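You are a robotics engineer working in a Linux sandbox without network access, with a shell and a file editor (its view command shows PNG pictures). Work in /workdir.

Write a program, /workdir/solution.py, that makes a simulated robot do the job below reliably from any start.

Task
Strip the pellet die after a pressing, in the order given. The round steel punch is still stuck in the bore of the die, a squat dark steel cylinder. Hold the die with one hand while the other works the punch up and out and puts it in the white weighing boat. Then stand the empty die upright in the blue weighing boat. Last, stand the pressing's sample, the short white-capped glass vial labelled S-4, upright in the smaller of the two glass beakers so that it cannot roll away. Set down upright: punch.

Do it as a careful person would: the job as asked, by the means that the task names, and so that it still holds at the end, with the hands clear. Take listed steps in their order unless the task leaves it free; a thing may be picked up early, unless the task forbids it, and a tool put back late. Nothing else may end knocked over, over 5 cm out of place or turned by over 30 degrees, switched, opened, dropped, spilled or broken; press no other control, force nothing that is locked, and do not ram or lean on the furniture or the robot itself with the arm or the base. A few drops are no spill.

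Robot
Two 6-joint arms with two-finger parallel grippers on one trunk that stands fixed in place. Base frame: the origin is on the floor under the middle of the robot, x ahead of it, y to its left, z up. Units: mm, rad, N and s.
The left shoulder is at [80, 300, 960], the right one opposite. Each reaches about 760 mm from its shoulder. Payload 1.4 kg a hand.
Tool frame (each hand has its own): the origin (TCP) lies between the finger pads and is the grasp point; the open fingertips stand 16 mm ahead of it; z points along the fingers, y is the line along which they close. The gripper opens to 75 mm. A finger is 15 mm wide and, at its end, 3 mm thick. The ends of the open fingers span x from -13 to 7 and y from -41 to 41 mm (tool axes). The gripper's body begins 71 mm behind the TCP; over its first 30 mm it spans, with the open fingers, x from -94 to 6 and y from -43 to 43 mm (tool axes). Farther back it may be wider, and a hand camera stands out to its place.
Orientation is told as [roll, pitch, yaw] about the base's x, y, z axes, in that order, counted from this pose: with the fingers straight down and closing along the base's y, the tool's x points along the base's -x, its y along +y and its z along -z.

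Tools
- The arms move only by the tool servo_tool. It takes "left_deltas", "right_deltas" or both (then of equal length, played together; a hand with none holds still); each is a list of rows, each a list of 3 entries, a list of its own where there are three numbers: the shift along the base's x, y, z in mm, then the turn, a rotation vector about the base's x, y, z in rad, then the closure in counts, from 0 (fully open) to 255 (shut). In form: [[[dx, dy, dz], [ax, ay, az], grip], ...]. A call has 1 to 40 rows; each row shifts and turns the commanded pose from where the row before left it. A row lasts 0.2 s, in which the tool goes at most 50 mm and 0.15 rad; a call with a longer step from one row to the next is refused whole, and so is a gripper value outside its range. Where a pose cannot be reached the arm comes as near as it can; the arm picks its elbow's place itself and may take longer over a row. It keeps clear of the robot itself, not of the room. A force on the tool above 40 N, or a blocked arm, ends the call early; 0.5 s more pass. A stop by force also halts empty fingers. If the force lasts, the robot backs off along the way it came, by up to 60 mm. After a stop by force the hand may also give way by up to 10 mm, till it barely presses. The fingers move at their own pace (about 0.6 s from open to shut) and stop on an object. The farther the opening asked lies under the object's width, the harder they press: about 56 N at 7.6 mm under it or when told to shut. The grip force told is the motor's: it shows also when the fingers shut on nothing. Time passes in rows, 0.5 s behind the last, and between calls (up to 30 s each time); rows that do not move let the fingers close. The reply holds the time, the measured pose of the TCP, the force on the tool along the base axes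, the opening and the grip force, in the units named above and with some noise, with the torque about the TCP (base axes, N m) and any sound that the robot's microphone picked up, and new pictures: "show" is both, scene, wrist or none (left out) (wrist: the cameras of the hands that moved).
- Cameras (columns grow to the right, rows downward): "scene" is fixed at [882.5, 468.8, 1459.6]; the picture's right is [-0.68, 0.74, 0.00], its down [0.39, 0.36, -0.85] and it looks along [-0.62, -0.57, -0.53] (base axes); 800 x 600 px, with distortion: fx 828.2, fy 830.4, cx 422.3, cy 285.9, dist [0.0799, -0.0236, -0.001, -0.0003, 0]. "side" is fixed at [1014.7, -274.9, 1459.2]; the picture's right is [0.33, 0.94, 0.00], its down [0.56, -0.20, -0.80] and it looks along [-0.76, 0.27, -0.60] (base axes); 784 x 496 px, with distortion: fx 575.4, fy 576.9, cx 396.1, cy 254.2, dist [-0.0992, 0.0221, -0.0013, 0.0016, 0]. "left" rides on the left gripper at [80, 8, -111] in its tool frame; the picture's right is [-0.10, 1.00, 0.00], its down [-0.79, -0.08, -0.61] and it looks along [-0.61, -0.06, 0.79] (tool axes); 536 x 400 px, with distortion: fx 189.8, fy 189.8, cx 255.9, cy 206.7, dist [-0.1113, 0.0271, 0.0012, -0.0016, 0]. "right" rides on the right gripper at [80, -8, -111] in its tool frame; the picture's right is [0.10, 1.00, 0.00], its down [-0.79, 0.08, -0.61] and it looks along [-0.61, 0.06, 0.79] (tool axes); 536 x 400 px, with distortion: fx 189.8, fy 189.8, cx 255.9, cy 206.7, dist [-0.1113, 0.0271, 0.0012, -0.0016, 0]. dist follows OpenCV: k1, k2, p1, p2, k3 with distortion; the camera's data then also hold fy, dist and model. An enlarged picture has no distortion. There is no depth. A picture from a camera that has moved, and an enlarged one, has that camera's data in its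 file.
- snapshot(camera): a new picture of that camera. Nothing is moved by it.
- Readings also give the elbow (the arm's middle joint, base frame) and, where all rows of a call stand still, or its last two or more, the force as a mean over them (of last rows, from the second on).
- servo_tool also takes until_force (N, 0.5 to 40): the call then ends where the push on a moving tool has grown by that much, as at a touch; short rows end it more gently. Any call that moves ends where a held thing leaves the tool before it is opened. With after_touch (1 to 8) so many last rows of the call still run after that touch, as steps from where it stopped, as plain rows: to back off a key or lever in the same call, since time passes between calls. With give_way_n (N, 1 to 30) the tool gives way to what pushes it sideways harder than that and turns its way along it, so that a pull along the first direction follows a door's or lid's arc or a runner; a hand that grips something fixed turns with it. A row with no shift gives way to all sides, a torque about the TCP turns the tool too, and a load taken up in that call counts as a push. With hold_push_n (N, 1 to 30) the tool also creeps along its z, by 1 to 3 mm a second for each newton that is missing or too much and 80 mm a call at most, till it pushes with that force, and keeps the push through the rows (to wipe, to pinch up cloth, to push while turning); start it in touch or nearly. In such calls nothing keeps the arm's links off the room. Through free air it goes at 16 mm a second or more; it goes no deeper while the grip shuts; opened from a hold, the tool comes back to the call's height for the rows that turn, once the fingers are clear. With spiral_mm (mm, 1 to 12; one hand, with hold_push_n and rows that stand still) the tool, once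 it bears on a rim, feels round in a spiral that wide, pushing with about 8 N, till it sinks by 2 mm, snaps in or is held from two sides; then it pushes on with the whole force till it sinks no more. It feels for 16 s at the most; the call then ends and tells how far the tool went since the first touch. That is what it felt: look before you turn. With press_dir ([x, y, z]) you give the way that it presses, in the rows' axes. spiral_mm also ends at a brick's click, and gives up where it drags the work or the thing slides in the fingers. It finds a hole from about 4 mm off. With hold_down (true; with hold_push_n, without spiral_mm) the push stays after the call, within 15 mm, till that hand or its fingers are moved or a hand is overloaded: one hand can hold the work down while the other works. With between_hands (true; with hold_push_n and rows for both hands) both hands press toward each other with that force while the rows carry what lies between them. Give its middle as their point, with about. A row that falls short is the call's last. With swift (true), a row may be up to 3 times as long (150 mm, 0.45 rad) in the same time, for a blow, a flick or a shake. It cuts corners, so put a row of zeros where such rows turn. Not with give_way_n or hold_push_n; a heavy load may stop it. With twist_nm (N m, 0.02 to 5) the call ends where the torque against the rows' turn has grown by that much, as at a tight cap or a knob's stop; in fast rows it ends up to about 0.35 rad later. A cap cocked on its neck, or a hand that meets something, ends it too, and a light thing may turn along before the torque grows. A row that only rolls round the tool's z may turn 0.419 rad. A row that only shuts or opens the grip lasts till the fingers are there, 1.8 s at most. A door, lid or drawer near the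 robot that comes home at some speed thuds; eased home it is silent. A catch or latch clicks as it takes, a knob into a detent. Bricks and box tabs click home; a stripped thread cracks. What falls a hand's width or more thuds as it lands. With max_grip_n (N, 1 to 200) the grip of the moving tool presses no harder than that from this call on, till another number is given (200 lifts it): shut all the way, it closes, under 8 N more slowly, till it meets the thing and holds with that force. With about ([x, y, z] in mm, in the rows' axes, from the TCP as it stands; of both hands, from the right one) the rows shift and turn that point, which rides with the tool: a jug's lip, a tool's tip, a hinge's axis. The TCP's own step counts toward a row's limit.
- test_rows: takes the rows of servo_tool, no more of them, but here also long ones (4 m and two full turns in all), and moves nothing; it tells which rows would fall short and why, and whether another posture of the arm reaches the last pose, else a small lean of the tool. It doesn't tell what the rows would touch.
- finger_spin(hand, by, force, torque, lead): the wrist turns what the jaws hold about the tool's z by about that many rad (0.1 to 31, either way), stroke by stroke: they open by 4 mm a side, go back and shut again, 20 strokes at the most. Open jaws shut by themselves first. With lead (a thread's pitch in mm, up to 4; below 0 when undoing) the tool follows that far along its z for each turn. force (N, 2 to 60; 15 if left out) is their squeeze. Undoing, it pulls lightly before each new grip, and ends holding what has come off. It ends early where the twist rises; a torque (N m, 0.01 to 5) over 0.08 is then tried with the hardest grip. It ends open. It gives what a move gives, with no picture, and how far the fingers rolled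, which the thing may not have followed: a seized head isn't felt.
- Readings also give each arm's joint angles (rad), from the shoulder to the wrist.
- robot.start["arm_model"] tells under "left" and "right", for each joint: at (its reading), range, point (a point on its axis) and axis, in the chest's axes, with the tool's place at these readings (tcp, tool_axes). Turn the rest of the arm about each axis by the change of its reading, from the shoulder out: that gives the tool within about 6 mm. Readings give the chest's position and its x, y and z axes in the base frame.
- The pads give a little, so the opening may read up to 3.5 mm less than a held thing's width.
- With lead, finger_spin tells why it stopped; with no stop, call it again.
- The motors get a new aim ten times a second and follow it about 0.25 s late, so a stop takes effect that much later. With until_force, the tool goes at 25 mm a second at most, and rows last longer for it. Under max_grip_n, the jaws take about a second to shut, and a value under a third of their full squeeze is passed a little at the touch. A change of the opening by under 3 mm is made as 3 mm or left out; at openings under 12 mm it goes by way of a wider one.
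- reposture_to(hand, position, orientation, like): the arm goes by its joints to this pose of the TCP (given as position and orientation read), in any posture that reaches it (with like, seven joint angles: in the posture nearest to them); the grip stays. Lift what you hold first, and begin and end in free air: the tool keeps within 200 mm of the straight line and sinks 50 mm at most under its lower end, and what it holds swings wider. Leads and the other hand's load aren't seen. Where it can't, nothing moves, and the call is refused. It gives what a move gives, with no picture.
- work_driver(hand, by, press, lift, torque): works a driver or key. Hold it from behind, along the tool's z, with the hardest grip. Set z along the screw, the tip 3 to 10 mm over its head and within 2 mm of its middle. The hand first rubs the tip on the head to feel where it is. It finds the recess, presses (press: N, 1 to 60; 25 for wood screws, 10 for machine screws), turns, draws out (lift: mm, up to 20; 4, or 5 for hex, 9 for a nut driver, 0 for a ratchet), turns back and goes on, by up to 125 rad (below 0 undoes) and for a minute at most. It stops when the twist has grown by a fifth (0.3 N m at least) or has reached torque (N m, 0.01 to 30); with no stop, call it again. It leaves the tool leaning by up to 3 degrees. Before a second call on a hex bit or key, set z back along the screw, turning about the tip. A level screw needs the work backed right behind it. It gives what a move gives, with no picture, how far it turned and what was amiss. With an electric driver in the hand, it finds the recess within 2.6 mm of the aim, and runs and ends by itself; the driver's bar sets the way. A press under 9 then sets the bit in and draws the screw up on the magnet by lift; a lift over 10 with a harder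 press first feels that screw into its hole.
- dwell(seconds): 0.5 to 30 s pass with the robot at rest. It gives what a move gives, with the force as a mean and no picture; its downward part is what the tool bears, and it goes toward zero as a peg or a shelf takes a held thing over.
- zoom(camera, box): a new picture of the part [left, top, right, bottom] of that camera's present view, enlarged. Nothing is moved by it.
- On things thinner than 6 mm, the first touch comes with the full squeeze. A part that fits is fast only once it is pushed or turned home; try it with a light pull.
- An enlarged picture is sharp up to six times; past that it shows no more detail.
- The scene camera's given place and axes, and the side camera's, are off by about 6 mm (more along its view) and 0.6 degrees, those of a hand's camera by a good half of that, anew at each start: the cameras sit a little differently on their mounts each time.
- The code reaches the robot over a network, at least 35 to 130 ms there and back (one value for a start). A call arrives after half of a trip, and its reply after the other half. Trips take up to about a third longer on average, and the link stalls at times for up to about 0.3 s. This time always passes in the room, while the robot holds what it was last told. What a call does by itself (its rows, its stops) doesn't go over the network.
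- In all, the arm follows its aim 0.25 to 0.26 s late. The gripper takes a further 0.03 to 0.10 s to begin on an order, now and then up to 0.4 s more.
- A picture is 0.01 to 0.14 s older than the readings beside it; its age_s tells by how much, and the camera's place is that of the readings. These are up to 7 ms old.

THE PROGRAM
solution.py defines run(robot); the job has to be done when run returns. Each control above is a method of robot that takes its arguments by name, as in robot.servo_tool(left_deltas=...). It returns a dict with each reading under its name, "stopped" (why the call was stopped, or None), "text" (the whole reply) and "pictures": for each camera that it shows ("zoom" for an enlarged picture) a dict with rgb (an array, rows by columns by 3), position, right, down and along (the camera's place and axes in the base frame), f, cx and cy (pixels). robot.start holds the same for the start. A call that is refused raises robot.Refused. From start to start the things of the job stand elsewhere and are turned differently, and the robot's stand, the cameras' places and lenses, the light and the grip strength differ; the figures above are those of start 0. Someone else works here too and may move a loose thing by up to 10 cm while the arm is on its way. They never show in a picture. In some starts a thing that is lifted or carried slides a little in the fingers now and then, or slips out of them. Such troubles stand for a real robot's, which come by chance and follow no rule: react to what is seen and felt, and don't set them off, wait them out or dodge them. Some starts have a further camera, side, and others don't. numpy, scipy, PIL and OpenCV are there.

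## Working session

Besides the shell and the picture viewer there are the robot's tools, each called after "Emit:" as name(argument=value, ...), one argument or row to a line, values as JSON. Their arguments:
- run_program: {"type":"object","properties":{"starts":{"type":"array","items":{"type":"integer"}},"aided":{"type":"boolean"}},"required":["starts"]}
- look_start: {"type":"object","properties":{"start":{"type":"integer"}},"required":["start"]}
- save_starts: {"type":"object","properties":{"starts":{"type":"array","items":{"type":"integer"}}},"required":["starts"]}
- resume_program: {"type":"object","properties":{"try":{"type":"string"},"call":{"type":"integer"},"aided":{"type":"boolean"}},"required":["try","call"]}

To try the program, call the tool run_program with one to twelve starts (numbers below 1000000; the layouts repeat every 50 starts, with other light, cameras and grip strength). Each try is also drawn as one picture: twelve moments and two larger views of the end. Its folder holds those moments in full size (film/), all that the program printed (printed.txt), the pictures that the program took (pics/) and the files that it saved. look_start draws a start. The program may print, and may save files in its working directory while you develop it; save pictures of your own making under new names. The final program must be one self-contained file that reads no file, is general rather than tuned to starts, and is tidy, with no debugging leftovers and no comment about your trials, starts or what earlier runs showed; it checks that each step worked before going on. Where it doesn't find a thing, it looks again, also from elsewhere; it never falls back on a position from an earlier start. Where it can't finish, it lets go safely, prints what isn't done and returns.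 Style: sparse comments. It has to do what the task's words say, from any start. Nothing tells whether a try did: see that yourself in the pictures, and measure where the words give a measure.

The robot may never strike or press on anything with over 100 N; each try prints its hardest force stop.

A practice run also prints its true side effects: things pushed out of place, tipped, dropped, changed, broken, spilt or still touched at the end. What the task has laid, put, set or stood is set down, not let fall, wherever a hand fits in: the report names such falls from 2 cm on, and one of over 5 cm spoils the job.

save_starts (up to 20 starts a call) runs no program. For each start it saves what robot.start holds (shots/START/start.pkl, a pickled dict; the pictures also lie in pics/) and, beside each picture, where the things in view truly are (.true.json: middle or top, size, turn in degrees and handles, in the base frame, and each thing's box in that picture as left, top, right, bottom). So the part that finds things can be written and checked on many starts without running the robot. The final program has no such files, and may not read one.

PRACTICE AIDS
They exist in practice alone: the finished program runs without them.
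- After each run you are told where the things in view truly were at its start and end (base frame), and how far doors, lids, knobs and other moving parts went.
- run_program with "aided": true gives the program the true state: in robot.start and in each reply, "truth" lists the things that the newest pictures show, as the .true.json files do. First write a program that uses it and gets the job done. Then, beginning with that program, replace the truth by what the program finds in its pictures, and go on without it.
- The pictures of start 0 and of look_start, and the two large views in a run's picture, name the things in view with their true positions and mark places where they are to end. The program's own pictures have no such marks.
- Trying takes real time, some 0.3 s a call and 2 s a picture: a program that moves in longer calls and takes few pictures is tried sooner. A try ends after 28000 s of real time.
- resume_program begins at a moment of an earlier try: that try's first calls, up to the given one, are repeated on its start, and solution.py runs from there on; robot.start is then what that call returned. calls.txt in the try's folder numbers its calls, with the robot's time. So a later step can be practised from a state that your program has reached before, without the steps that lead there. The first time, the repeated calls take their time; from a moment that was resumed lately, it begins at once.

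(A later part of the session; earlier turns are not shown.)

```bash
cd /workdir; ls; ls runs | tail -20; wc -l dev/main.py; cat dev/plan.py; cat lg2
```

```text
dev
lg
lg2
pics
runs
shots
solution.py
start0
015_start106
015_start107
015_start108
015_start109
016_start1
016_start107
016_start17
016_start3
017_start1
017_start107
017_start17
017_start3
018_start206
018_start207
018_start208
018_start209
019_start206
019_start208
019_start210
019_start211
1310 dev/main.py
PLAN={
 206:[('vial','look',45)],
 208:[('punch','pulled',0),('die','look',55),('vial','over',0)],
 210:[('punch','over',35),('vial','look',-25)],
 211:[('punch','rim',0),('vial','high',0)],
}
#!/bin/bash
# very compact log view: lg2 RUN [from-pattern]
./lg $1 | awk "/${2:-cwd}/{f=1} f" | grep -vE '! (advance|set_upright|strip)|check_hold|arrived|MOVE off.*calls 1' | sed -E 's/take_stock blue boat (\[[^|]*) \| white boat (\[[^|]*) \|.*\| (die.*)/stock B\1 W\2 \3/; s/\(\[.*\]\) /  /; s/ 860\. ?\]/]/g' | awk '/study/{n++; if(n>4) next} !/study/{n=0} /plan_transfer/{m++; if(m>4) next} !/plan_transfer/{m=0} 1' | cut -c1-180
```

```bash
cd /workdir; sed -n 1,330p dev/main.py
```

```text
"""Strips a pellet die: punch to the white boat, die to the blue boat, sample vial to the small beaker."""
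from collections import namedtuple
from functools import cached_property, lru_cache
from itertools import chain, product

import cv2
import numpy as np
from scipy.spatial.distance import cdist
from scipy.spatial.transform import Rotation

BENCH = 860.0
AREA = np.array([[270.0, -520.0], [770.0, 520.0]])
UP = np.array([0.0, 0.0, 1.0])
UPRIGHT, LYING = 8, 88

Pose = namedtuple("Pose", "pos rot", defaults=[np.eye(3)])
Sighting = namedtuple("Sighting", "pos rot score")
Obstacle = namedtuple("Obstacle", "middle radius top")
Plan = namedtuple("Plan", "rating grip hand heading lean")


class Setback(Exception):
    """A step went wrong and has to be begun again."""


class Impasse(Exception):
    """The job can't go on."""


def turn(vector):
    return Rotation.from_rotvec(vector).as_matrix()


def turn_of(matrix):
    return Rotation.from_matrix(matrix).as_rotvec()


def unit(v):
    return v / np.maximum(np.linalg.norm(v, axis=-1, keepdims=True), 1e-9)


def apart(a, b):
    return float(np.hypot(a[0] - b[0], a[1] - b[1]))


def tilt(rot):
    return float(np.degrees(np.arccos(np.clip(rot[2, 2], -1, 1))))


def tipped(bearing, angle):
    """The rotation that tips an upright thing by that many degrees toward the bearing."""
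    return turn(np.radians(angle) * np.array([-np.sin(bearing), np.cos(bearing), 0]))


def bearing_of(rot):
    return float(np.arctan2(rot[1, 2], rot[0, 2]))


def on_bench(pos, height=0.0):
    return np.array([pos[0], pos[1], BENCH + height])


def around(pos, half):
    return np.clip(pos[:2] + [[-half], [half]], *AREA)


def placed(spheres, pose):
    return np.c_[pose.pos + spheres[:, :3] @ pose.rot.T, spheres[:, 3]]


def postures(angle):
    """Rotations that tip a thing by that many degrees, all round."""
    count = max(1, int(30 * np.sin(np.radians(angle))))
    return [tipped(bearing, angle) for bearing in np.arange(count) * 2 * np.pi / count]


def middle_of(shape, pose):
    return pose.pos + pose.rot[:, 2] * shape.height / 2


def from_foot(shape, rot):
    """The way to the base of a shape that rests in this posture, from the floor under its middle."""
    return -np.r_[rot[:2, 2] * shape.height / 2, (shape.hull[:, :3] @ rot[2]).min()]


def hull_of(profile):
    return np.array([(r * np.cos(a), r * np.sin(a), z, 0) for r, z in profile for a in np.arange(16) * np.pi / 8])


# Shapes: outline(eye) gives the visible edges as points and tangents, from the middle of the base.

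class Lathe:
    """A thing of revolution; profile and rings are (radius, height) pairs."""
    yaws = np.zeros(1)

    def __init__(self, profile, rings, opaque_from=0.0):
        self.profile, self.rings, self.opaque_from = np.array(profile, float), rings, opaque_from
        self.radius, self.height = self.profile.max(0)
        self.hull = hull_of(profile)

    def outline(self, eye, pitch=1.5):
        bearing, distance = np.arctan2(eye[1], eye[0]), np.hypot(eye[0], eye[1])
        points, tangents = [], []
        for r, z in self.rings:
            a = bearing + np.linspace(0, 2 * np.pi, int(2 * np.pi * r / pitch), endpoint=False)
            points.append(np.c_[r * np.cos(a), r * np.sin(a), np.full_like(a, z)])
            tangents.append(np.c_[-np.sin(a), np.cos(a), 0 * a])
        for (r0, z0), (r1, z1) in zip(self.profile, self.profile[1:]):
            if z1 - z0 < 3:
                continue
            slope = (r1 - r0) / (z1 - z0)
            grazing = (r0 + slope * (eye[2] - z0)) / max(distance, 1e-6)
            if abs(grazing) > 0.95:
                continue
            z = np.arange(z0 + pitch / 2, z1, pitch * 0.7)
            r = r0 + slope * (z - z0)
            for a in bearing + np.array([1, -1]) * np.arccos(grazing):
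                points.append(np.c_[r * np.cos(a), r * np.sin(a), z])
                tangents.append(np.tile([slope * np.cos(a), slope * np.sin(a), 1], (len(z), 1)))
        points, tangents = np.vstack(points), np.vstack(tangents)
        rays = points[:, None] + np.arange(1.0, 70.0, 1.5)[None, :, None] * unit(eye - points)[:, None]
        wall = np.interp(rays[..., 2], self.profile[:, 1], self.profile[:, 0], left=0, right=0)
        hidden = ((np.hypot(rays[..., 0], rays[..., 1]) < wall - 0.15) & (rays[..., 2] > self.opaque_from)).any(1)
        return points[~hidden], tangents[~hidden]


class Boat:
    """A square weighing boat, known by the two edges of its rim."""
    radius, height = 44.0, 20.0
    hull = hull_of([(22, 0), (radius, height)])
    yaws = np.radians(np.arange(0, 90, 6))

    def outline(self, eye, pitch=1.5):
        points, tangents = [], []
        for half, corner, z in ((35.0, 12.2, 19.6), (32.5, 10.4, 20.2)):
            flat = half - corner
            y, a = np.arange(-flat, flat, pitch), np.arange(0, np.pi / 2, pitch / corner)
            p = np.r_[np.c_[np.full_like(y, half), y], flat + corner * np.c_[np.cos(a), np.sin(a)]]
            t = np.r_[np.tile([0, 1], (len(y), 1)), np.c_[-np.sin(a), np.cos(a)]]
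            for k in range(4):
                quarter = turn(UP * k * np.pi / 2)
                points.append(np.c_[p, np.full(len(p), z)] @ quarter.T)
                tangents.append(np.c_[t, np.zeros(len(t))] @ quarter.T)
        return np.vstack(points), np.vstack(tangents)


class OpenFingers:
    """The wide open fingers as the hand's camera sees them, in the tool frame."""
    yaws = np.zeros(1)
    corners = np.array([(7, 50.8, -27.7), (6.5, 45.1, -13.7), (5.5, 41, 16.3), (5.5, 38.05, 16.3),
                        (-6.5, 38.05, 16.3), (-26.5, 38.05, -9.2)])

    def outline(self, eye, pitch=1.0):
        points, tangents = [], []
        for line in (self.corners, self.corners * [1, -1, 1]):
            for a, b in zip(line, line[1:]):
                steps = np.arange(pitch / 2, np.linalg.norm(b - a), pitch)[:, None]
                points.append(a + steps * unit(b - a))
                tangents.append(np.tile(unit(b - a), (len(steps), 1)))
        return np.vstack(points), np.vstack(tangents)


def loaded_die(rise):
    """The die with the punch drawn that far out of it."""
    head = [(14.2, 43.81), (14.2, 50.8 + rise), (17, 50.81 + rise), (17, 58 + rise), (16, 59 + rise)]
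    return Lathe(list(DIE.profile) + head, DIE.rings + [(17, 50.81 + rise), (16.8, 58.4 + rise)])


DIE = Lathe([(26, 0), (26, 39.7), (20, 43.8)], [(26, 0), (26, 39.7), (20, 43.8), (14.4, 43.8)])
PUNCH = Lathe([(14.2, 0), (14.2, 42.8), (17, 42.81), (17, 50), (16, 51)], [(14.2, 0), (17, 42.81), (16.8, 50.4)])
VIAL = Lathe([(13.5, 1), (13.5, 43), (10, 47), (10, 51), (12.1, 51.01), (12.1, 62), (11, 63)],
             [(13.1, 0.6), (12, 51.01), (11.9, 62.5)], opaque_from=51)
LABELLED_VIAL = Lathe(VIAL.profile, VIAL.rings + [(13.5, 11.8), (13.5, 32)], opaque_from=51)
BEAKER = Lathe([(27.05, 1), (27.05, 72), (28, 75.5)], [(26.4, 1.0), (28, 75.5)], opaque_from=99)
BOAT = Boat()
PUNCH_SEAT, DIE_TOP = 8.0, 40.0
PUNCH_WEIGHT = 2.8


# Finding shapes in pictures. A spread holds how far a fit may stray from its prior: three shifts and three turns.

FIXED_SPREAD = np.array([8, 8, 8, 0.01, 0.01, 0.02])
LOOSE_SPREAD = np.array([8, 8, 8, 0.1, 0.1, 0.1])
HAND_SPREAD = np.array([15, 15, 15, 0.06, 0.06, 0.1])
HELD_SPREAD = np.array([8, 0.7, 8, 0.01, 0.12, 0.01])
LIKELY, FAIR, SURE = 0.45, 0.54, 0.64


class View:
    """A picture with its camera and its edges."""

    def __init__(self, picture):
        self.rgb = picture["rgb"]
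        self.eye = np.array(picture["position"], float)
        self.axes = np.array([picture["right"], picture["down"], picture["along"]], float)
        self.focal = np.array([picture["f"], picture.get("fy", picture["f"])])
        self.centre = np.array([picture["cx"], picture["cy"]]) - 0.5
        self.dist = picture.get("dist")
        self.size = np.array(self.rgb.shape[1::-1])
        self.blurred = {}
        self.hidden = np.zeros(self.rgb.shape[:2], np.uint8)

    def project(self, points):
        q = (points - self.eye) @ self.axes.T
        xy = q[..., :2] / np.maximum(q[..., 2:], 1.0)
        if self.dist is not None:
            k1, k2, p1, p2, _ = self.dist
            x, y = np.clip(xy[..., 0], -3, 3), np.clip(xy[..., 1], -3, 3)
            r2 = x * x + y * y
            gain = 1 + k1 * np.minimum(r2, 3) + k2 * np.minimum(r2, 3) ** 2
            xy = np.stack([x * gain + 2 * p1 * x * y + p2 * (r2 + 2 * x * x),
                           y * gain + 2 * p2 * x * y + p1 * (r2 + 2 * y * y)], -1)
        return xy * self.focal + self.centre

    def scale(self, point):
        return self.focal[0] / max((point - self.eye) @ self.axes[2], 20.0)

    def masks(self, uv):
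        column, row = np.moveaxis(np.clip(uv, 0, self.size - 1).astype(int), -1, 0)
        return self.hidden[row, column] > 0

    def shows(self, uv, margin=3):
        return ((uv >= margin) & (uv < self.size - 1 - margin)).all(-1) & ~self.masks(uv)

    def hide(self, points):
        cv2.fillConvexPoly(self.hidden, cv2.convexHull(self.project(points).astype(np.int32)), 1)

    def box(self, point, radius):
        height = np.clip(radius * self.focal[0] / np.linalg.norm(point - self.eye), self.size[1] / 12, self.size[1] / 2 - 1)
        half = height * self.size / self.size[1]
        centre = np.clip(self.project(point), half, self.size - half)
        return [int(round(v)) for v in np.r_[centre - half, centre + half]]

    def colours(self, points):
        uv = self.project(points)
        column, row = uv[self.shows(uv)].astype(int).T
        return self.rgb[row, column].astype(float)

    @cached_property
    def gradient(self):
        image = cv2.GaussianBlur(np.log(self.rgb.astype(np.float32) + 40), (0, 0), 0.9)
        return [cv2.Sobel(image, cv2.CV_32F, 1 - k, k, scale=1 / 8) for k in (0, 1)]

    @cached_property
    def noise(self):
        gx, gy = self.gradient
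        return float(np.sqrt(np.percentile((gx * gx + gy * gy).sum(2), 35))) + 5e-4

    def field(self, blur):
        """Edge direction as a doubled angle, of length near 1 on any clear edge."""
        if not self.blurred:
            gx, gy = self.gradient
            xx, yy, xy = ((a * b).sum(2) for a, b in ((gx, gx), (gy, gy), (gx, gy)))
            self.blurred[0] = np.dstack([xx - yy, 2 * xy]) * ((1 - self.hidden) / (xx + yy + (3 * self.noise) ** 2))[..., None]
        blur = round(max(0.7, blur), 1)
        if blur not in self.blurred:
            field = cv2.GaussianBlur(self.blurred[0], (0, 0), blur)
            self.blurred[blur] = field / np.sqrt((field * field).sum(2, keepdims=True) + (0.8 / blur) ** 2)
        return self.blurred[blur]

    def trace(self, points, tangents):
        uv = self.project(points)
        t = unit(self.project(points + 0.1 * tangents) - uv)
        return uv, np.stack([-t[..., 1], t[..., 0]], -1)

    def nearest_edges(self, uv, normal, width):
        """Offset along each normal of the likeliest edge, and how clear it is."""
        step = max(0.5, width / 6)
        offsets = np.arange(-15, 16) * step
        along = normal[:, ::-1] * [1, -1]
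        line = uv[:, None] + offsets[None, :, None] * normal[:, None]
        across = beside = 0
        for shift in (-1.5, 0, 1.5):
            grid = (line + shift * along[:, None]).astype(np.float32)
            gx, gy = (cv2.remap(g, grid, None, cv2.INTER_LINEAR) for g in self.gradient)
            across = across + (gx * normal[:, None, :1] + gy * normal[:, None, 1:]) / 3
            beside = beside + (gx * along[:, None, :1] + gy * along[:, None, 1:]) / 3
        g, b = np.linalg.norm(across, axis=2), np.linalg.norm(beside, axis=2)
        clear = (g * g / (g * g + 10 * b * b + (2.5 * self.noise) ** 2))[:, 1:-1]
        before, here, after = g[:, :-2], g[:, 1:-1], g[:, 2:]
        peak = (here >= before) & (here > after)
        rank = peak * clear * here ** 0.25 * np.exp(-0.5 * (offsets[1:-1] / width) ** 2)
        pick = np.arange(len(uv)), rank.argmax(1)
        bend = np.minimum(before[pick] - 2 * here[pick] + after[pick], -1e-9)
        fine = np.clip(0.5 * (before[pick] - after[pick]) / bend, -0.5, 0.5)
        return offsets[1:-1][pick[1]] + fine * step, (peak * clear)[pick]


def refine(view, shape, seed, prior, spread, start=2.5):
    """Fit the outline to the picture's edges."""
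    pos, rot = seed.pos, seed.rot
    px = view.scale(pos)
    stiffness = np.diag(1 / np.square(spread))
    last = max(0.9, 0.35 * px)
    for width in np.r_[np.geomspace(max(start * px, 1.5 * last), last, 7), last, last]:
        local, tangents = shape.outline(rot.T @ (view.eye - pos))
        arm = local @ rot.T
        uv, normal = view.trace(pos + arm, tangents @ rot.T)
        seen = view.shows(uv)
        expected = max(seen.sum(), 0.65 * (~view.masks(uv)).sum(), 0.25 * len(uv))
        if seen.sum() < 20:
            return Sighting(pos, rot, 0.0)
        arm, uv, normal = arm[seen], uv[seen], normal[seen]
        offset, clear = view.nearest_edges(uv, normal, width)
        slope = np.stack([((view.project(pos + arm + 0.1 * e) - uv) * normal).sum(1) * 10 for e in np.eye(3)], 1)
        jacobian = np.c_[slope, np.cross(arm, slope)]
        lag = np.r_[prior.pos - pos, turn_of(prior.rot @ rot.T)]
        step = np.zeros(6)
        for _ in range(4):
            weight = clear / (1 + ((offset - jacobian @ step) / (0.7 * width)) ** 2) ** 2
            weighted = jacobian.T * weight * 0.3 / width ** 2
            step = np.linalg.solve(weighted @ jacobian + stiffness, weighted @ offset + stiffness @ lag)
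        pos, rot = pos + step[:3], turn(step[3:]) @ rot
    fits = clear * np.exp(-0.5 * ((offset - jacobian @ step) / last) ** 2)
    return Sighting(pos, rot, fits.sum() / expected)


def sweep(view, shape, places, rots, blur):
    """The outline's match at places that lie close together, and the best of the rotations at each."""
    middle = places.mean(0)
    field = view.field(blur * view.scale(middle))
    spots = view.project(places) - view.project(middle)
    scores = []
    for rot in rots:
        local, tangents = shape.outline(rot.T @ (view.eye - middle), pitch=3.5)
        uv, n = view.trace(middle + local @ rot.T, tangents @ rot.T)
        found = cv2.remap(field, (spots[:, None] + uv).astype(np.float32), None, cv2.INTER_LINEAR)
        doubled = np.c_[n[:, 0] ** 2 - n[:, 1] ** 2, 2 * n[:, 0] * n[:, 1]]
        scores.append(found.reshape(len(places), -1) @ doubled.ravel().astype(np.float32) / len(uv))
    return np.max(scores, 0), np.argmax(scores, 0)
```

```bash
cd /workdir; sed -n 330,720p dev/main.py
```

```text
    return np.max(scores, 0), np.argmax(scores, 0)


def likeliest(view, shape, patches, rots, blur, count, spacing):
    scores, best_rot = map(np.concatenate, zip(*(sweep(view, shape, p, rots, blur) for p in patches)))
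    places, order, found = np.vstack(patches), np.argsort(-scores)[:6000], []
    while len(order) and len(found) < count:
        k = order[0]
        found.append(Sighting(places[k], rots[best_rot[k]], scores[k]))
        order = order[np.linalg.norm(places[order] - places[k], axis=1) > spacing]
    return found


def search(view, shape, prior, spread, reach, depths=(0,), rots=None):
    """The best fit within reach of the prior, across the line of sight."""
    ray = unit(prior.pos - view.eye)
    side = unit(np.cross(ray, view.axes[1]))
    steps = np.arange(-reach, reach + 0.1, 1.5)
    a, b = (m.reshape(-1, 1) for m in np.meshgrid(steps, steps))
    sheets = [prior.pos + a * side + b * np.cross(ray, side) + depth * ray for depth in depths]
    rots = rots or [prior.rot @ turn(UP * yaw) for yaw in shape.yaws]
    fits = [refine(view, shape, seed, Pose(prior.pos, seed.rot), spread)
            for seed in likeliest(view, shape, sheets, rots, 0.8, 4, 5)]
    return max(fits, key=lambda s: s.score)


def best_depth(view, shape, seen, prior):
    """A rim's two edges are easily taken for each other, so try the fit somewhat nearer and farther."""
    ray = seen.pos + seen.rot[:, 2] * shape.height - view.eye
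    seeds = [Pose(seen.pos + k * ray, seen.rot) for k in (-0.07, -0.035, 0.035, 0.07)]
    return best_of([seen] + [refine(view, shape, seed, Pose(prior.pos, seen.rot), HAND_SPREAD, 1.2) for seed in seeds])


def scan(view, shape, area, angle, count):
    """The likeliest poses of the shape in that area of the bench, if it is tipped by that many degrees."""
    rots = postures(angle) if angle else [turn(UP * yaw) for yaw in shape.yaws[::2]]
    cell = 2 * int(np.clip(np.linalg.norm(on_bench(area.mean(0)) - view.eye) / 28, 10, 30))
    steps = np.arange(1, cell, 2.0)
    patch = np.stack(np.meshgrid(steps, steps, [BENCH + from_foot(shape, rots[0])[2]]), -1).reshape(-1, 3)
    patches = [patch + [x, y, 0] for x in np.arange(*area[:, 0], cell) for y in np.arange(*area[:, 1], cell)]
    patches = [p for p in patches if view.shows(view.project(p.mean(0)), -40 * view.scale(p.mean(0)))]
    return likeliest(view, shape, patches, rots, 1.0, count, 25) if patches else []


def any_posture(view, shape, spots):
    """Fits resting near those spots, upright, leaning, lying or upside down; the best supported first."""
    steps = np.arange(-44, 45, 2.0)
    patch = np.stack(np.meshgrid(steps, steps, [0]), -1).reshape(-1, 3)
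    seeds = []
    for spot, (angle, count) in product(spots, ((0, 3), (20, 2), (40, 2), (57, 2), (73, 3), (LYING, 8), (105, 2), (180, 2))):
        found = [likeliest(view, shape, [spot + patch + from_foot(shape, rot)], [rot], 1.0, 3, 4) for rot in postures(angle)]
        seeds += sorted(chain(*found), key=lambda seed: -seed.score)[:count]
    fits = [refine(view, shape, seed, seed, LOOSE_SPREAD) for seed in seeds]
    return sorted(fits, key=lambda fit: (0.35 - fit.score) * len(shape.outline(fit.rot.T @ (view.eye - fit.pos))[0]))


def best_of(sightings, enough=1.0):
    best = None
    for seen in filter(None, sightings):
        if best is None or seen.score > best.score:
            best = seen
        if best.score > enough:
            break
    return best


def blueness(view, boat):
    rim = BOAT.outline(None)[0] * [0.985, 0.985, 1]
    red, _, blue = view.colours(boat.pos + rim @ boat.rot.T).T
    return float(np.percentile((blue - red) / (blue + red + 1), 65)) if len(red) else 0.0


# The arms. Joints: swing, shoulder, elbow, wrist pitch, wrist yaw, roll.

UPPER, FORE, LINK, CRANK = 264.0, 252.25, 74.0, 0.2402
WRIST = np.array([-44.0, 0.0, -166.3])
FINGERTIP = np.array([-0.5, 0.0, 16.0])
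LOW = np.array([-2.5, -1.536, CRANK + 0.25, -1.536, -1.536, -2.059])
HIGH = np.array([2.5, 2.059, 3.054, 1.536, 1.536, 2.059])
PLAY = np.array([0.004, 0.008, 0.007, 0.007, 0.005, 0.005])
STIFFNESS = np.array([80.0, 80.0, 80.0, 10.0, 10.0, 10.0])
DOWN = np.diag([-1.0, 1.0, -1.0])
OPEN = 75.0
HEADINGS = np.arange(-130, 131, 5)


def attitude(heading, lean):
    """Fingers leaning from the vertical toward the heading, both in degrees, and closing level."""
    return turn(UP * np.radians(heading)) @ turn([0, -np.radians(lean), 0]) @ DOWN


def forward(rot):
    return unit(np.cross(rot[:, 1], UP))


def lean_of(rot):
    return float(np.degrees(np.arctan2(rot[:, 2] @ forward(rot), -rot[2, 2])))


def landing(shape, hold, foot, heading, lying=False):
    """The hand's pose in which what it holds rests at that place."""
    axis = hold.rot[:, 2]
    across = unit([0, 1, 0] - axis[1] * axis)
    posture = turn(UP * np.radians(heading)) @ tipped(0, lying * np.copysign(LYING, -axis[0]))
    rot = posture @ np.array([np.cross(across, axis), across, axis])
    return Pose(foot + from_foot(shape, posture) - rot @ hold.pos, rot)


def shifted(pose, back=0.0, up=0.0, aside=0.0):
    return Pose(pose.pos - back * forward(pose.rot) + up * UP + aside * pose.rot[:, 1], pose.rot)


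def distance(a, b, lever):
    return max(np.linalg.norm(b.pos - a.pos), lever * np.linalg.norm(turn_of(b.rot @ a.rot.T)))


def between(a, b, step):
    spin, count = turn_of(b.rot @ a.rot.T), int(distance(a, b, 250) / step) + 1
    return [Pose(a.pos + t * (b.pos - a.pos), turn(t * spin) @ a.rot) for t in np.linspace(0, 1, count + 1)[1:]]


def joints_for(side, pose):
    x, y, h = pose.pos + pose.rot @ WRIST - [60, 300 * side, 960]
    swing = np.arctan2(y, x)
    local = turn(-UP * swing) @ pose.rot
    z = local[:, 2]
    pitch = np.arctan2(z[0], z[2]) % (2 * np.pi)
    r, h = np.hypot(x, y) - 20 - LINK * np.sin(pitch), h - LINK * np.cos(pitch)
    bend = np.arccos(np.clip((r * r + h * h - UPPER ** 2 - FORE ** 2) / (2 * UPPER * FORE), -1, np.cos(LOW[2] - CRANK)))
    shoulder = np.arctan2(r, h) - np.arctan2(FORE * np.sin(bend), UPPER + FORE * np.cos(bend))
    level = np.array([np.cos(pitch), 0, -np.sin(pitch)])
    roll = np.arctan2(np.cross(level, local[:, 0]) @ z, level @ local[:, 0])
    return np.array([swing, shoulder, bend + CRANK, pitch - shoulder - bend - CRANK, np.arcsin(np.clip(z[1], -1, 1)), roll])


def pose_for(side, q):
    angles = np.array([q[1], q[1] + q[2] - CRANK, q[1] + q[2] + q[3]])
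    lengths = np.array([UPPER, FORE, LINK])
    swing = turn(UP * q[0])
    rot = swing @ turn([0, angles[2], 0]) @ turn([-q[4], 0, 0]) @ turn(UP * q[5])
    wrist = swing @ [20 + lengths @ np.sin(angles), 0, lengths @ np.cos(angles)] + [60, 300 * side, 960]
    return Pose(wrist - rot @ WRIST, rot)


def jacobian_for(side, q):
    here = pose_for(side, q)
    nudged = [pose_for(side, q + 1e-5 * e) for e in np.eye(6)]
    return np.array([np.r_[p.pos - here.pos, turn_of(p.rot @ here.rot.T)] for p in nudged]).T / 1e-5


@lru_cache
def hand_spheres(opening):
    """The hand as spheres (x, y, z, radius) in the tool frame."""
    spheres = [(80, 0, -111, 20), (55, 0, -115, 7), (35, 0, -118, 7), (15, 0, -121, 7), (-44, 0, -185, 42)]
    spheres += [(-44, 0, z, 32) for z in (-105, -130, -155)]
    spheres += [(x, y, -78, 10) for x in (-84, -64, -44, -24, -4) for y in (-35, -18, 0, 18, 35)]
    for z, edge in ((15, -7), (10, -11), (4, -16), (-4, -22), (-14, -30), (-24, -38), (-35, -47), (-46, -64), (-60, -92)):
        r = 3.5 - z / 8
        spheres += [(x, s * (opening / 2 + r), z, r) for x in np.linspace(edge + r, 6 - r, 5) for s in (1, -1)]
    return np.array(spheres, float)


def clearance(spheres, obstacles):
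    gaps = [99.0]
    for middle, radius, top in obstacles:
        beside, above = np.hypot(*(spheres[:, :2] - middle).T) - radius, spheres[:, 2] - top
        gap = np.where((beside > 0) & (above > 0), np.hypot(beside, above), np.maximum(beside, above))
        gaps.append((gap - spheres[:, 3]).min())
    return min(gaps)


def gap_between(a, b):
    return (cdist(a[:, :3], b[:, :3]) - a[:, None, 3] - b[None, :, 3]).min()


class Hand:
    """One arm. Its readings are off by joint errors that are learnt from what its camera sees."""

    def __init__(self, name, start):
        self.name, self.side = name, 1 if name == "left" else -1
        self.error, self.shift = np.zeros(6), np.zeros(3)
        self.doubt = np.diag(np.square([0.015, 0.015, 0.015, 0.04, 0.04, 0.04]))
        self.slack = np.zeros(6)
        self.opening, self.load = OPEN, 0.0
        self.held = self.hold = self.hold_width = self.taken_at = None
        self.carrying = False
        self.note(start)
        self.aim = self.looked_from = self.read
        self.lens = start["pictures"][name]
        self.mount = np.zeros(3)
        view, (pos, rot) = View(self.lens), self.pose
        self.eye, self.eye_axes = rot.T @ (view.eye - pos), view.axes @ rot
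        self.home = Pose(np.array([340.0, 330.0 * self.side, BENCH + 200]), attitude(0, 40))

    def note(self, reading):
        rot = Rotation.from_euler("xyz", reading[self.name + "_orientation"]).as_matrix() @ DOWN
        self.read = joints_for(self.side, Pose(np.array(reading[self.name + "_position"]), rot))
        self.width = reading[self.name + "_width"]

    @property
    def pose(self):
        pos, rot = pose_for(self.side, self.read + self.error)
        return Pose(pos + self.shift, rot)

    def reading_at(self, pose):
        return joints_for(self.side, Pose(pose.pos - self.shift, pose.rot)) - self.error

    @property
    def bias(self):
        """What the aim leads the joints by, apart from play and load."""
        return self.aim - self.read - PLAY * self.slack - self.load * self.give(self.read)

    def give(self, joints):
        """How far the joints yield to each newton of downward force."""
        return jacobian_for(self.side, joints)[2] / 1000 / STIFFNESS

    def bearing(self, bias):
        """The downward force on the hand, from how far the joints lag."""
        give = self.give(self.read)
        return self.load + give @ (self.bias - bias) / (give @ give)

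    def ease(self, pose):
        """1 well within the joints' ranges, 0 at their ends or where the other arm begins."""
        q = self.reading_at(pose)
        margins = np.minimum(q - LOW, HIGH - q) / [0.3, 0.3, 0.5, 0.3, 0.3, 0.3]
        return min(1.0, margins.min(), (self.side * pose.pos[1] + 200) / 40)

    def rows(self, waypoints=(), step=30.0, load=None, bias=None):
        """Servo rows through the waypoints that make up for the joints' play and for the load."""
        bias = self.bias if bias is None else bias
        path = [self.pose]
        for pose in waypoints:
            path += between(path[-1], pose, step)
        joints = [self.reading_at(pose) for pose in path]
        loads = np.linspace(self.load, self.load if load is None else load, len(path))
        closure = int(round(255 * (1 - self.opening / OPEN)))
        rows = []
        for before, q, self.load in zip(joints, joints[1:], loads[1:]):
            travel = np.sign(q - before) * np.maximum(np.abs(q - before) - 0.001, 0)
            self.slack = np.clip(self.slack + travel / 0.0015, -1, 1)
            aim = np.clip(q + bias + PLAY * self.slack + self.load * self.give(q), LOW - 0.03, HIGH + 0.03)
            old, new = pose_for(self.side, self.aim), pose_for(self.side, aim)
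            shift, spin = new.pos - old.pos, turn_of(new.rot @ old.rot.T)
            count = int(max(np.linalg.norm(shift) / 49, np.linalg.norm(spin) / 0.147)) + 1
            rows += [[(shift / count).tolist(), (spin / count).tolist(), closure]] * count
            self.aim = aim
        return rows or [[[0, 0, 0], [0, 0, 0], closure]]

    def view(self, picture=None):
        view = View(picture or self.lens)
        if picture:
            rot = view.axes.T @ self.eye_axes
            self.read = joints_for(self.side, Pose(view.eye - rot @ self.eye, rot))
        pos, rot = self.pose
        view.eye, view.axes = pos + rot @ (self.eye + self.mount), self.eye_axes @ rot.T
        return view

    def learn(self, seen, where):
        """Correct the hand's pose so that what was seen comes near the pose expected; returns the thing's pose."""
        moved = min(np.linalg.norm(self.read - self.looked_from), 1.0)
        self.looked_from = self.read
        self.doubt = self.doubt + np.diag(np.square(np.array([1, 1, 1, 3, 3, 3]) * (0.001 + 0.005 * moved)))
        old, upright = self.pose, tilt(where.rot) < UPRIGHT
        j = jacobian_for(self.side, self.read + self.error)
        effect = np.r_[j[:3] + np.cross(j[3:].T, seen.pos - old.pos).T, j[3:5]]
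        miss = np.r_[where.pos - seen.pos, np.cross(seen.rot[:, 2], where.rot[:, 2])[:2]]
        noise = np.diag(np.square([12, 12, 0.7, 0.012, 0.012] if upright else [12, 12, 3, 0.15, 0.15]))
        gain = self.doubt @ effect.T @ np.linalg.inv(effect @ self.doubt @ effect.T + noise)
        self.error = self.error + gain @ miss
        self.doubt = self.doubt - gain @ effect @ self.doubt
        spin = self.pose.rot @ old.rot.T
        unshifted = self.pose.pos + spin @ (seen.pos - old.pos) - self.shift
        self.shift = np.clip(where.pos - unshifted, -18, 18) * [1, 1, 0]
        pos = unshifted + self.shift
        return Pose(np.r_[pos[:2], where.pos[2]]) if upright else Pose(pos, spin @ seen.rot)

    def take(self, thing, where):
        pos, rot = self.pose
        axis = unit(rot.T @ where.rot[:, 2] * [1, 0, 1])
        self.hold = Pose(rot.T @ (where.pos - pos) * [1, 0, 1], np.c_[np.cross([0, 1, 0], axis), [0, 1, 0], axis])
        self.held, self.hold_width, self.taken_at = thing, self.width, self.pose

    def release(self):
        self.held, self.carrying = None, False

    @property
    def cargo(self):
        pos, rot = self.pose
        return Pose(pos + rot @ self.hold.pos, rot @ self.hold.rot)

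    def landing(self, foot, heading, lying=False):
        return landing(self.held.shape, self.hold, foot, heading, lying)

    def spheres(self):
        spheres = hand_spheres(round(self.width))
        return np.r_[spheres, placed(self.held.shape.hull, self.hold)] if self.held else spheres


# The things of the job.

class Grip(namedtuple("Grip", "height past width force leans")):
    """The fingertips' height and reach past the thing's axis, its width there, the squeeze and the leans that suit."""

    def pose(self, where, heading, lean):
        rot = attitude(heading, lean)
        tips = self.height * UP + np.sign(lean) * self.past * forward(rot)
        return Pose(where.pos + where.rot @ (tips - rot @ FINGERTIP), where.rot @ rot)

    def hold(self, lean):
        pos, rot = self.pose(Pose(np.zeros(3)), 0, lean)
        return Pose(-rot.T @ pos, rot.T)

    @property
    def opening(self):
        return min(self.width + 22, OPEN)


ANY_LEAN = [*range(30, 70, 5), *range(-30, -70, -5)]
CROSSWISE = [*range(70, 155, 10), *range(-70, -155, -10)]
HOLD_DIE = Grip(31, 2, 52, 200, [59])
PULL_PUNCH = Grip(53.5, 5, 34, 200, [63])
LIFT_DIE = Grip(31, 8, 52, 200, range(30, 60, 5))
LIFT_PUNCH = Grip(44, 5, 34, 200, range(30, 70, 5))
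LIFT_VIAL = Grip(57, 2, 24, 20, range(20, 50, 2))
DIE_GRIPS = LIFT_DIE, LIFT_DIE._replace(leans=ANY_LEAN), Grip(20, 8, 52, 200, CROSSWISE)
PUNCH_GRIPS = LIFT_PUNCH, LIFT_PUNCH._replace(leans=ANY_LEAN), Grip(18, 5, 28.4, 200, CROSSWISE)
VIAL_GRIPS = LIFT_VIAL, Grip(38, 2, 27, 20, ANY_LEAN), Grip(24, 3, 27, 20, CROSSWISE)
ROUNDS = 20


class Thing:
    """Something on the bench. What is handled has grips to lift it, to stand it up and to lay it down."""

    def __init__(self, name, shape, grips=(None, None, None), seat=0.0, blue=None):
        self.name, self.shape, self.seat, self.blue = name, shape, seat, blue
        self.lift, self.righting, self.laying = grips
        self.pose, self.dropped = None, False

    @property
    def pos(self):
        return self.pose.pos

    @property
    def upright(self):
        return tilt(self.pose.rot) < UPRIGHT

    @property
    def obstacle(self):
        points = placed(self.shape.hull, self.pose)
        middle = points[:, :2].mean(0)
        return Obstacle(middle, np.hypot(*(points[:, :2] - middle).T).max(), points[:, 2].max())

    def coloured_like(self, view, seen):
        return self.blue is None or (blueness(view, seen) > 0.15) == self.blue

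    def is_in(self, vessel, within=28):
        return bool(self.pose and vessel.pose) and apart(self.obstacle.middle, vessel.pos) < within


class Job:
    def __init__(self, robot):
        self.robot = robot
        self.hands = self.left, self.right = Hand("left", robot.start), Hand("right", robot.start)
        self.fixed = {name: robot.start["pictures"][name] for name in ("scene", "side") if name in robot.start["pictures"]}
        self.sag = dict.fromkeys(self.fixed, 0.0)
        self.die = Thing("die", loaded_die(0), DIE_GRIPS, seat=7.0)
        self.punch = Thing("punch", PUNCH, PUNCH_GRIPS, seat=3.0)
        self.vial = Thing("vial", VIAL, VIAL_GRIPS, seat=4.0)
        self.white = Thing("white boat", BOAT, blue=False)
        self.blue = Thing("blue boat", BOAT, blue=True)
        self.beaker = Thing("small beaker", BEAKER)
        self.vessels = [self.blue, self.white, self.beaker]
        self.things = self.vessels + [self.die, self.vial, self.punch]
        self.chores = [(self.punch, self.white), (self.die, self.blue), (self.vial, self.beaker)]
        self.footings, self.misses, self.pinning = [], [], []

    def other(self, hand):
        return self.right if hand is self.left else self.left

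    # Moving

    def play(self, rows, **options):
        length = max(map(len, rows.values()))
        rows = {hand: own + hand.rows() * (length - len(own)) for hand, own in rows.items()}
        for k in range(0, length, 40):
            reply = self.robot.servo_tool(**{hand.name + "_deltas": own[k:k + 40] for hand, own in rows.items()}, **options)
            trouble = reply["stopped"]
            for hand in self.hands:
                hand.note(reply)
                if hand.held and hand.width < hand.hold_width - 7:
                    trouble = f"the {hand.held.name} left the fingers"
```

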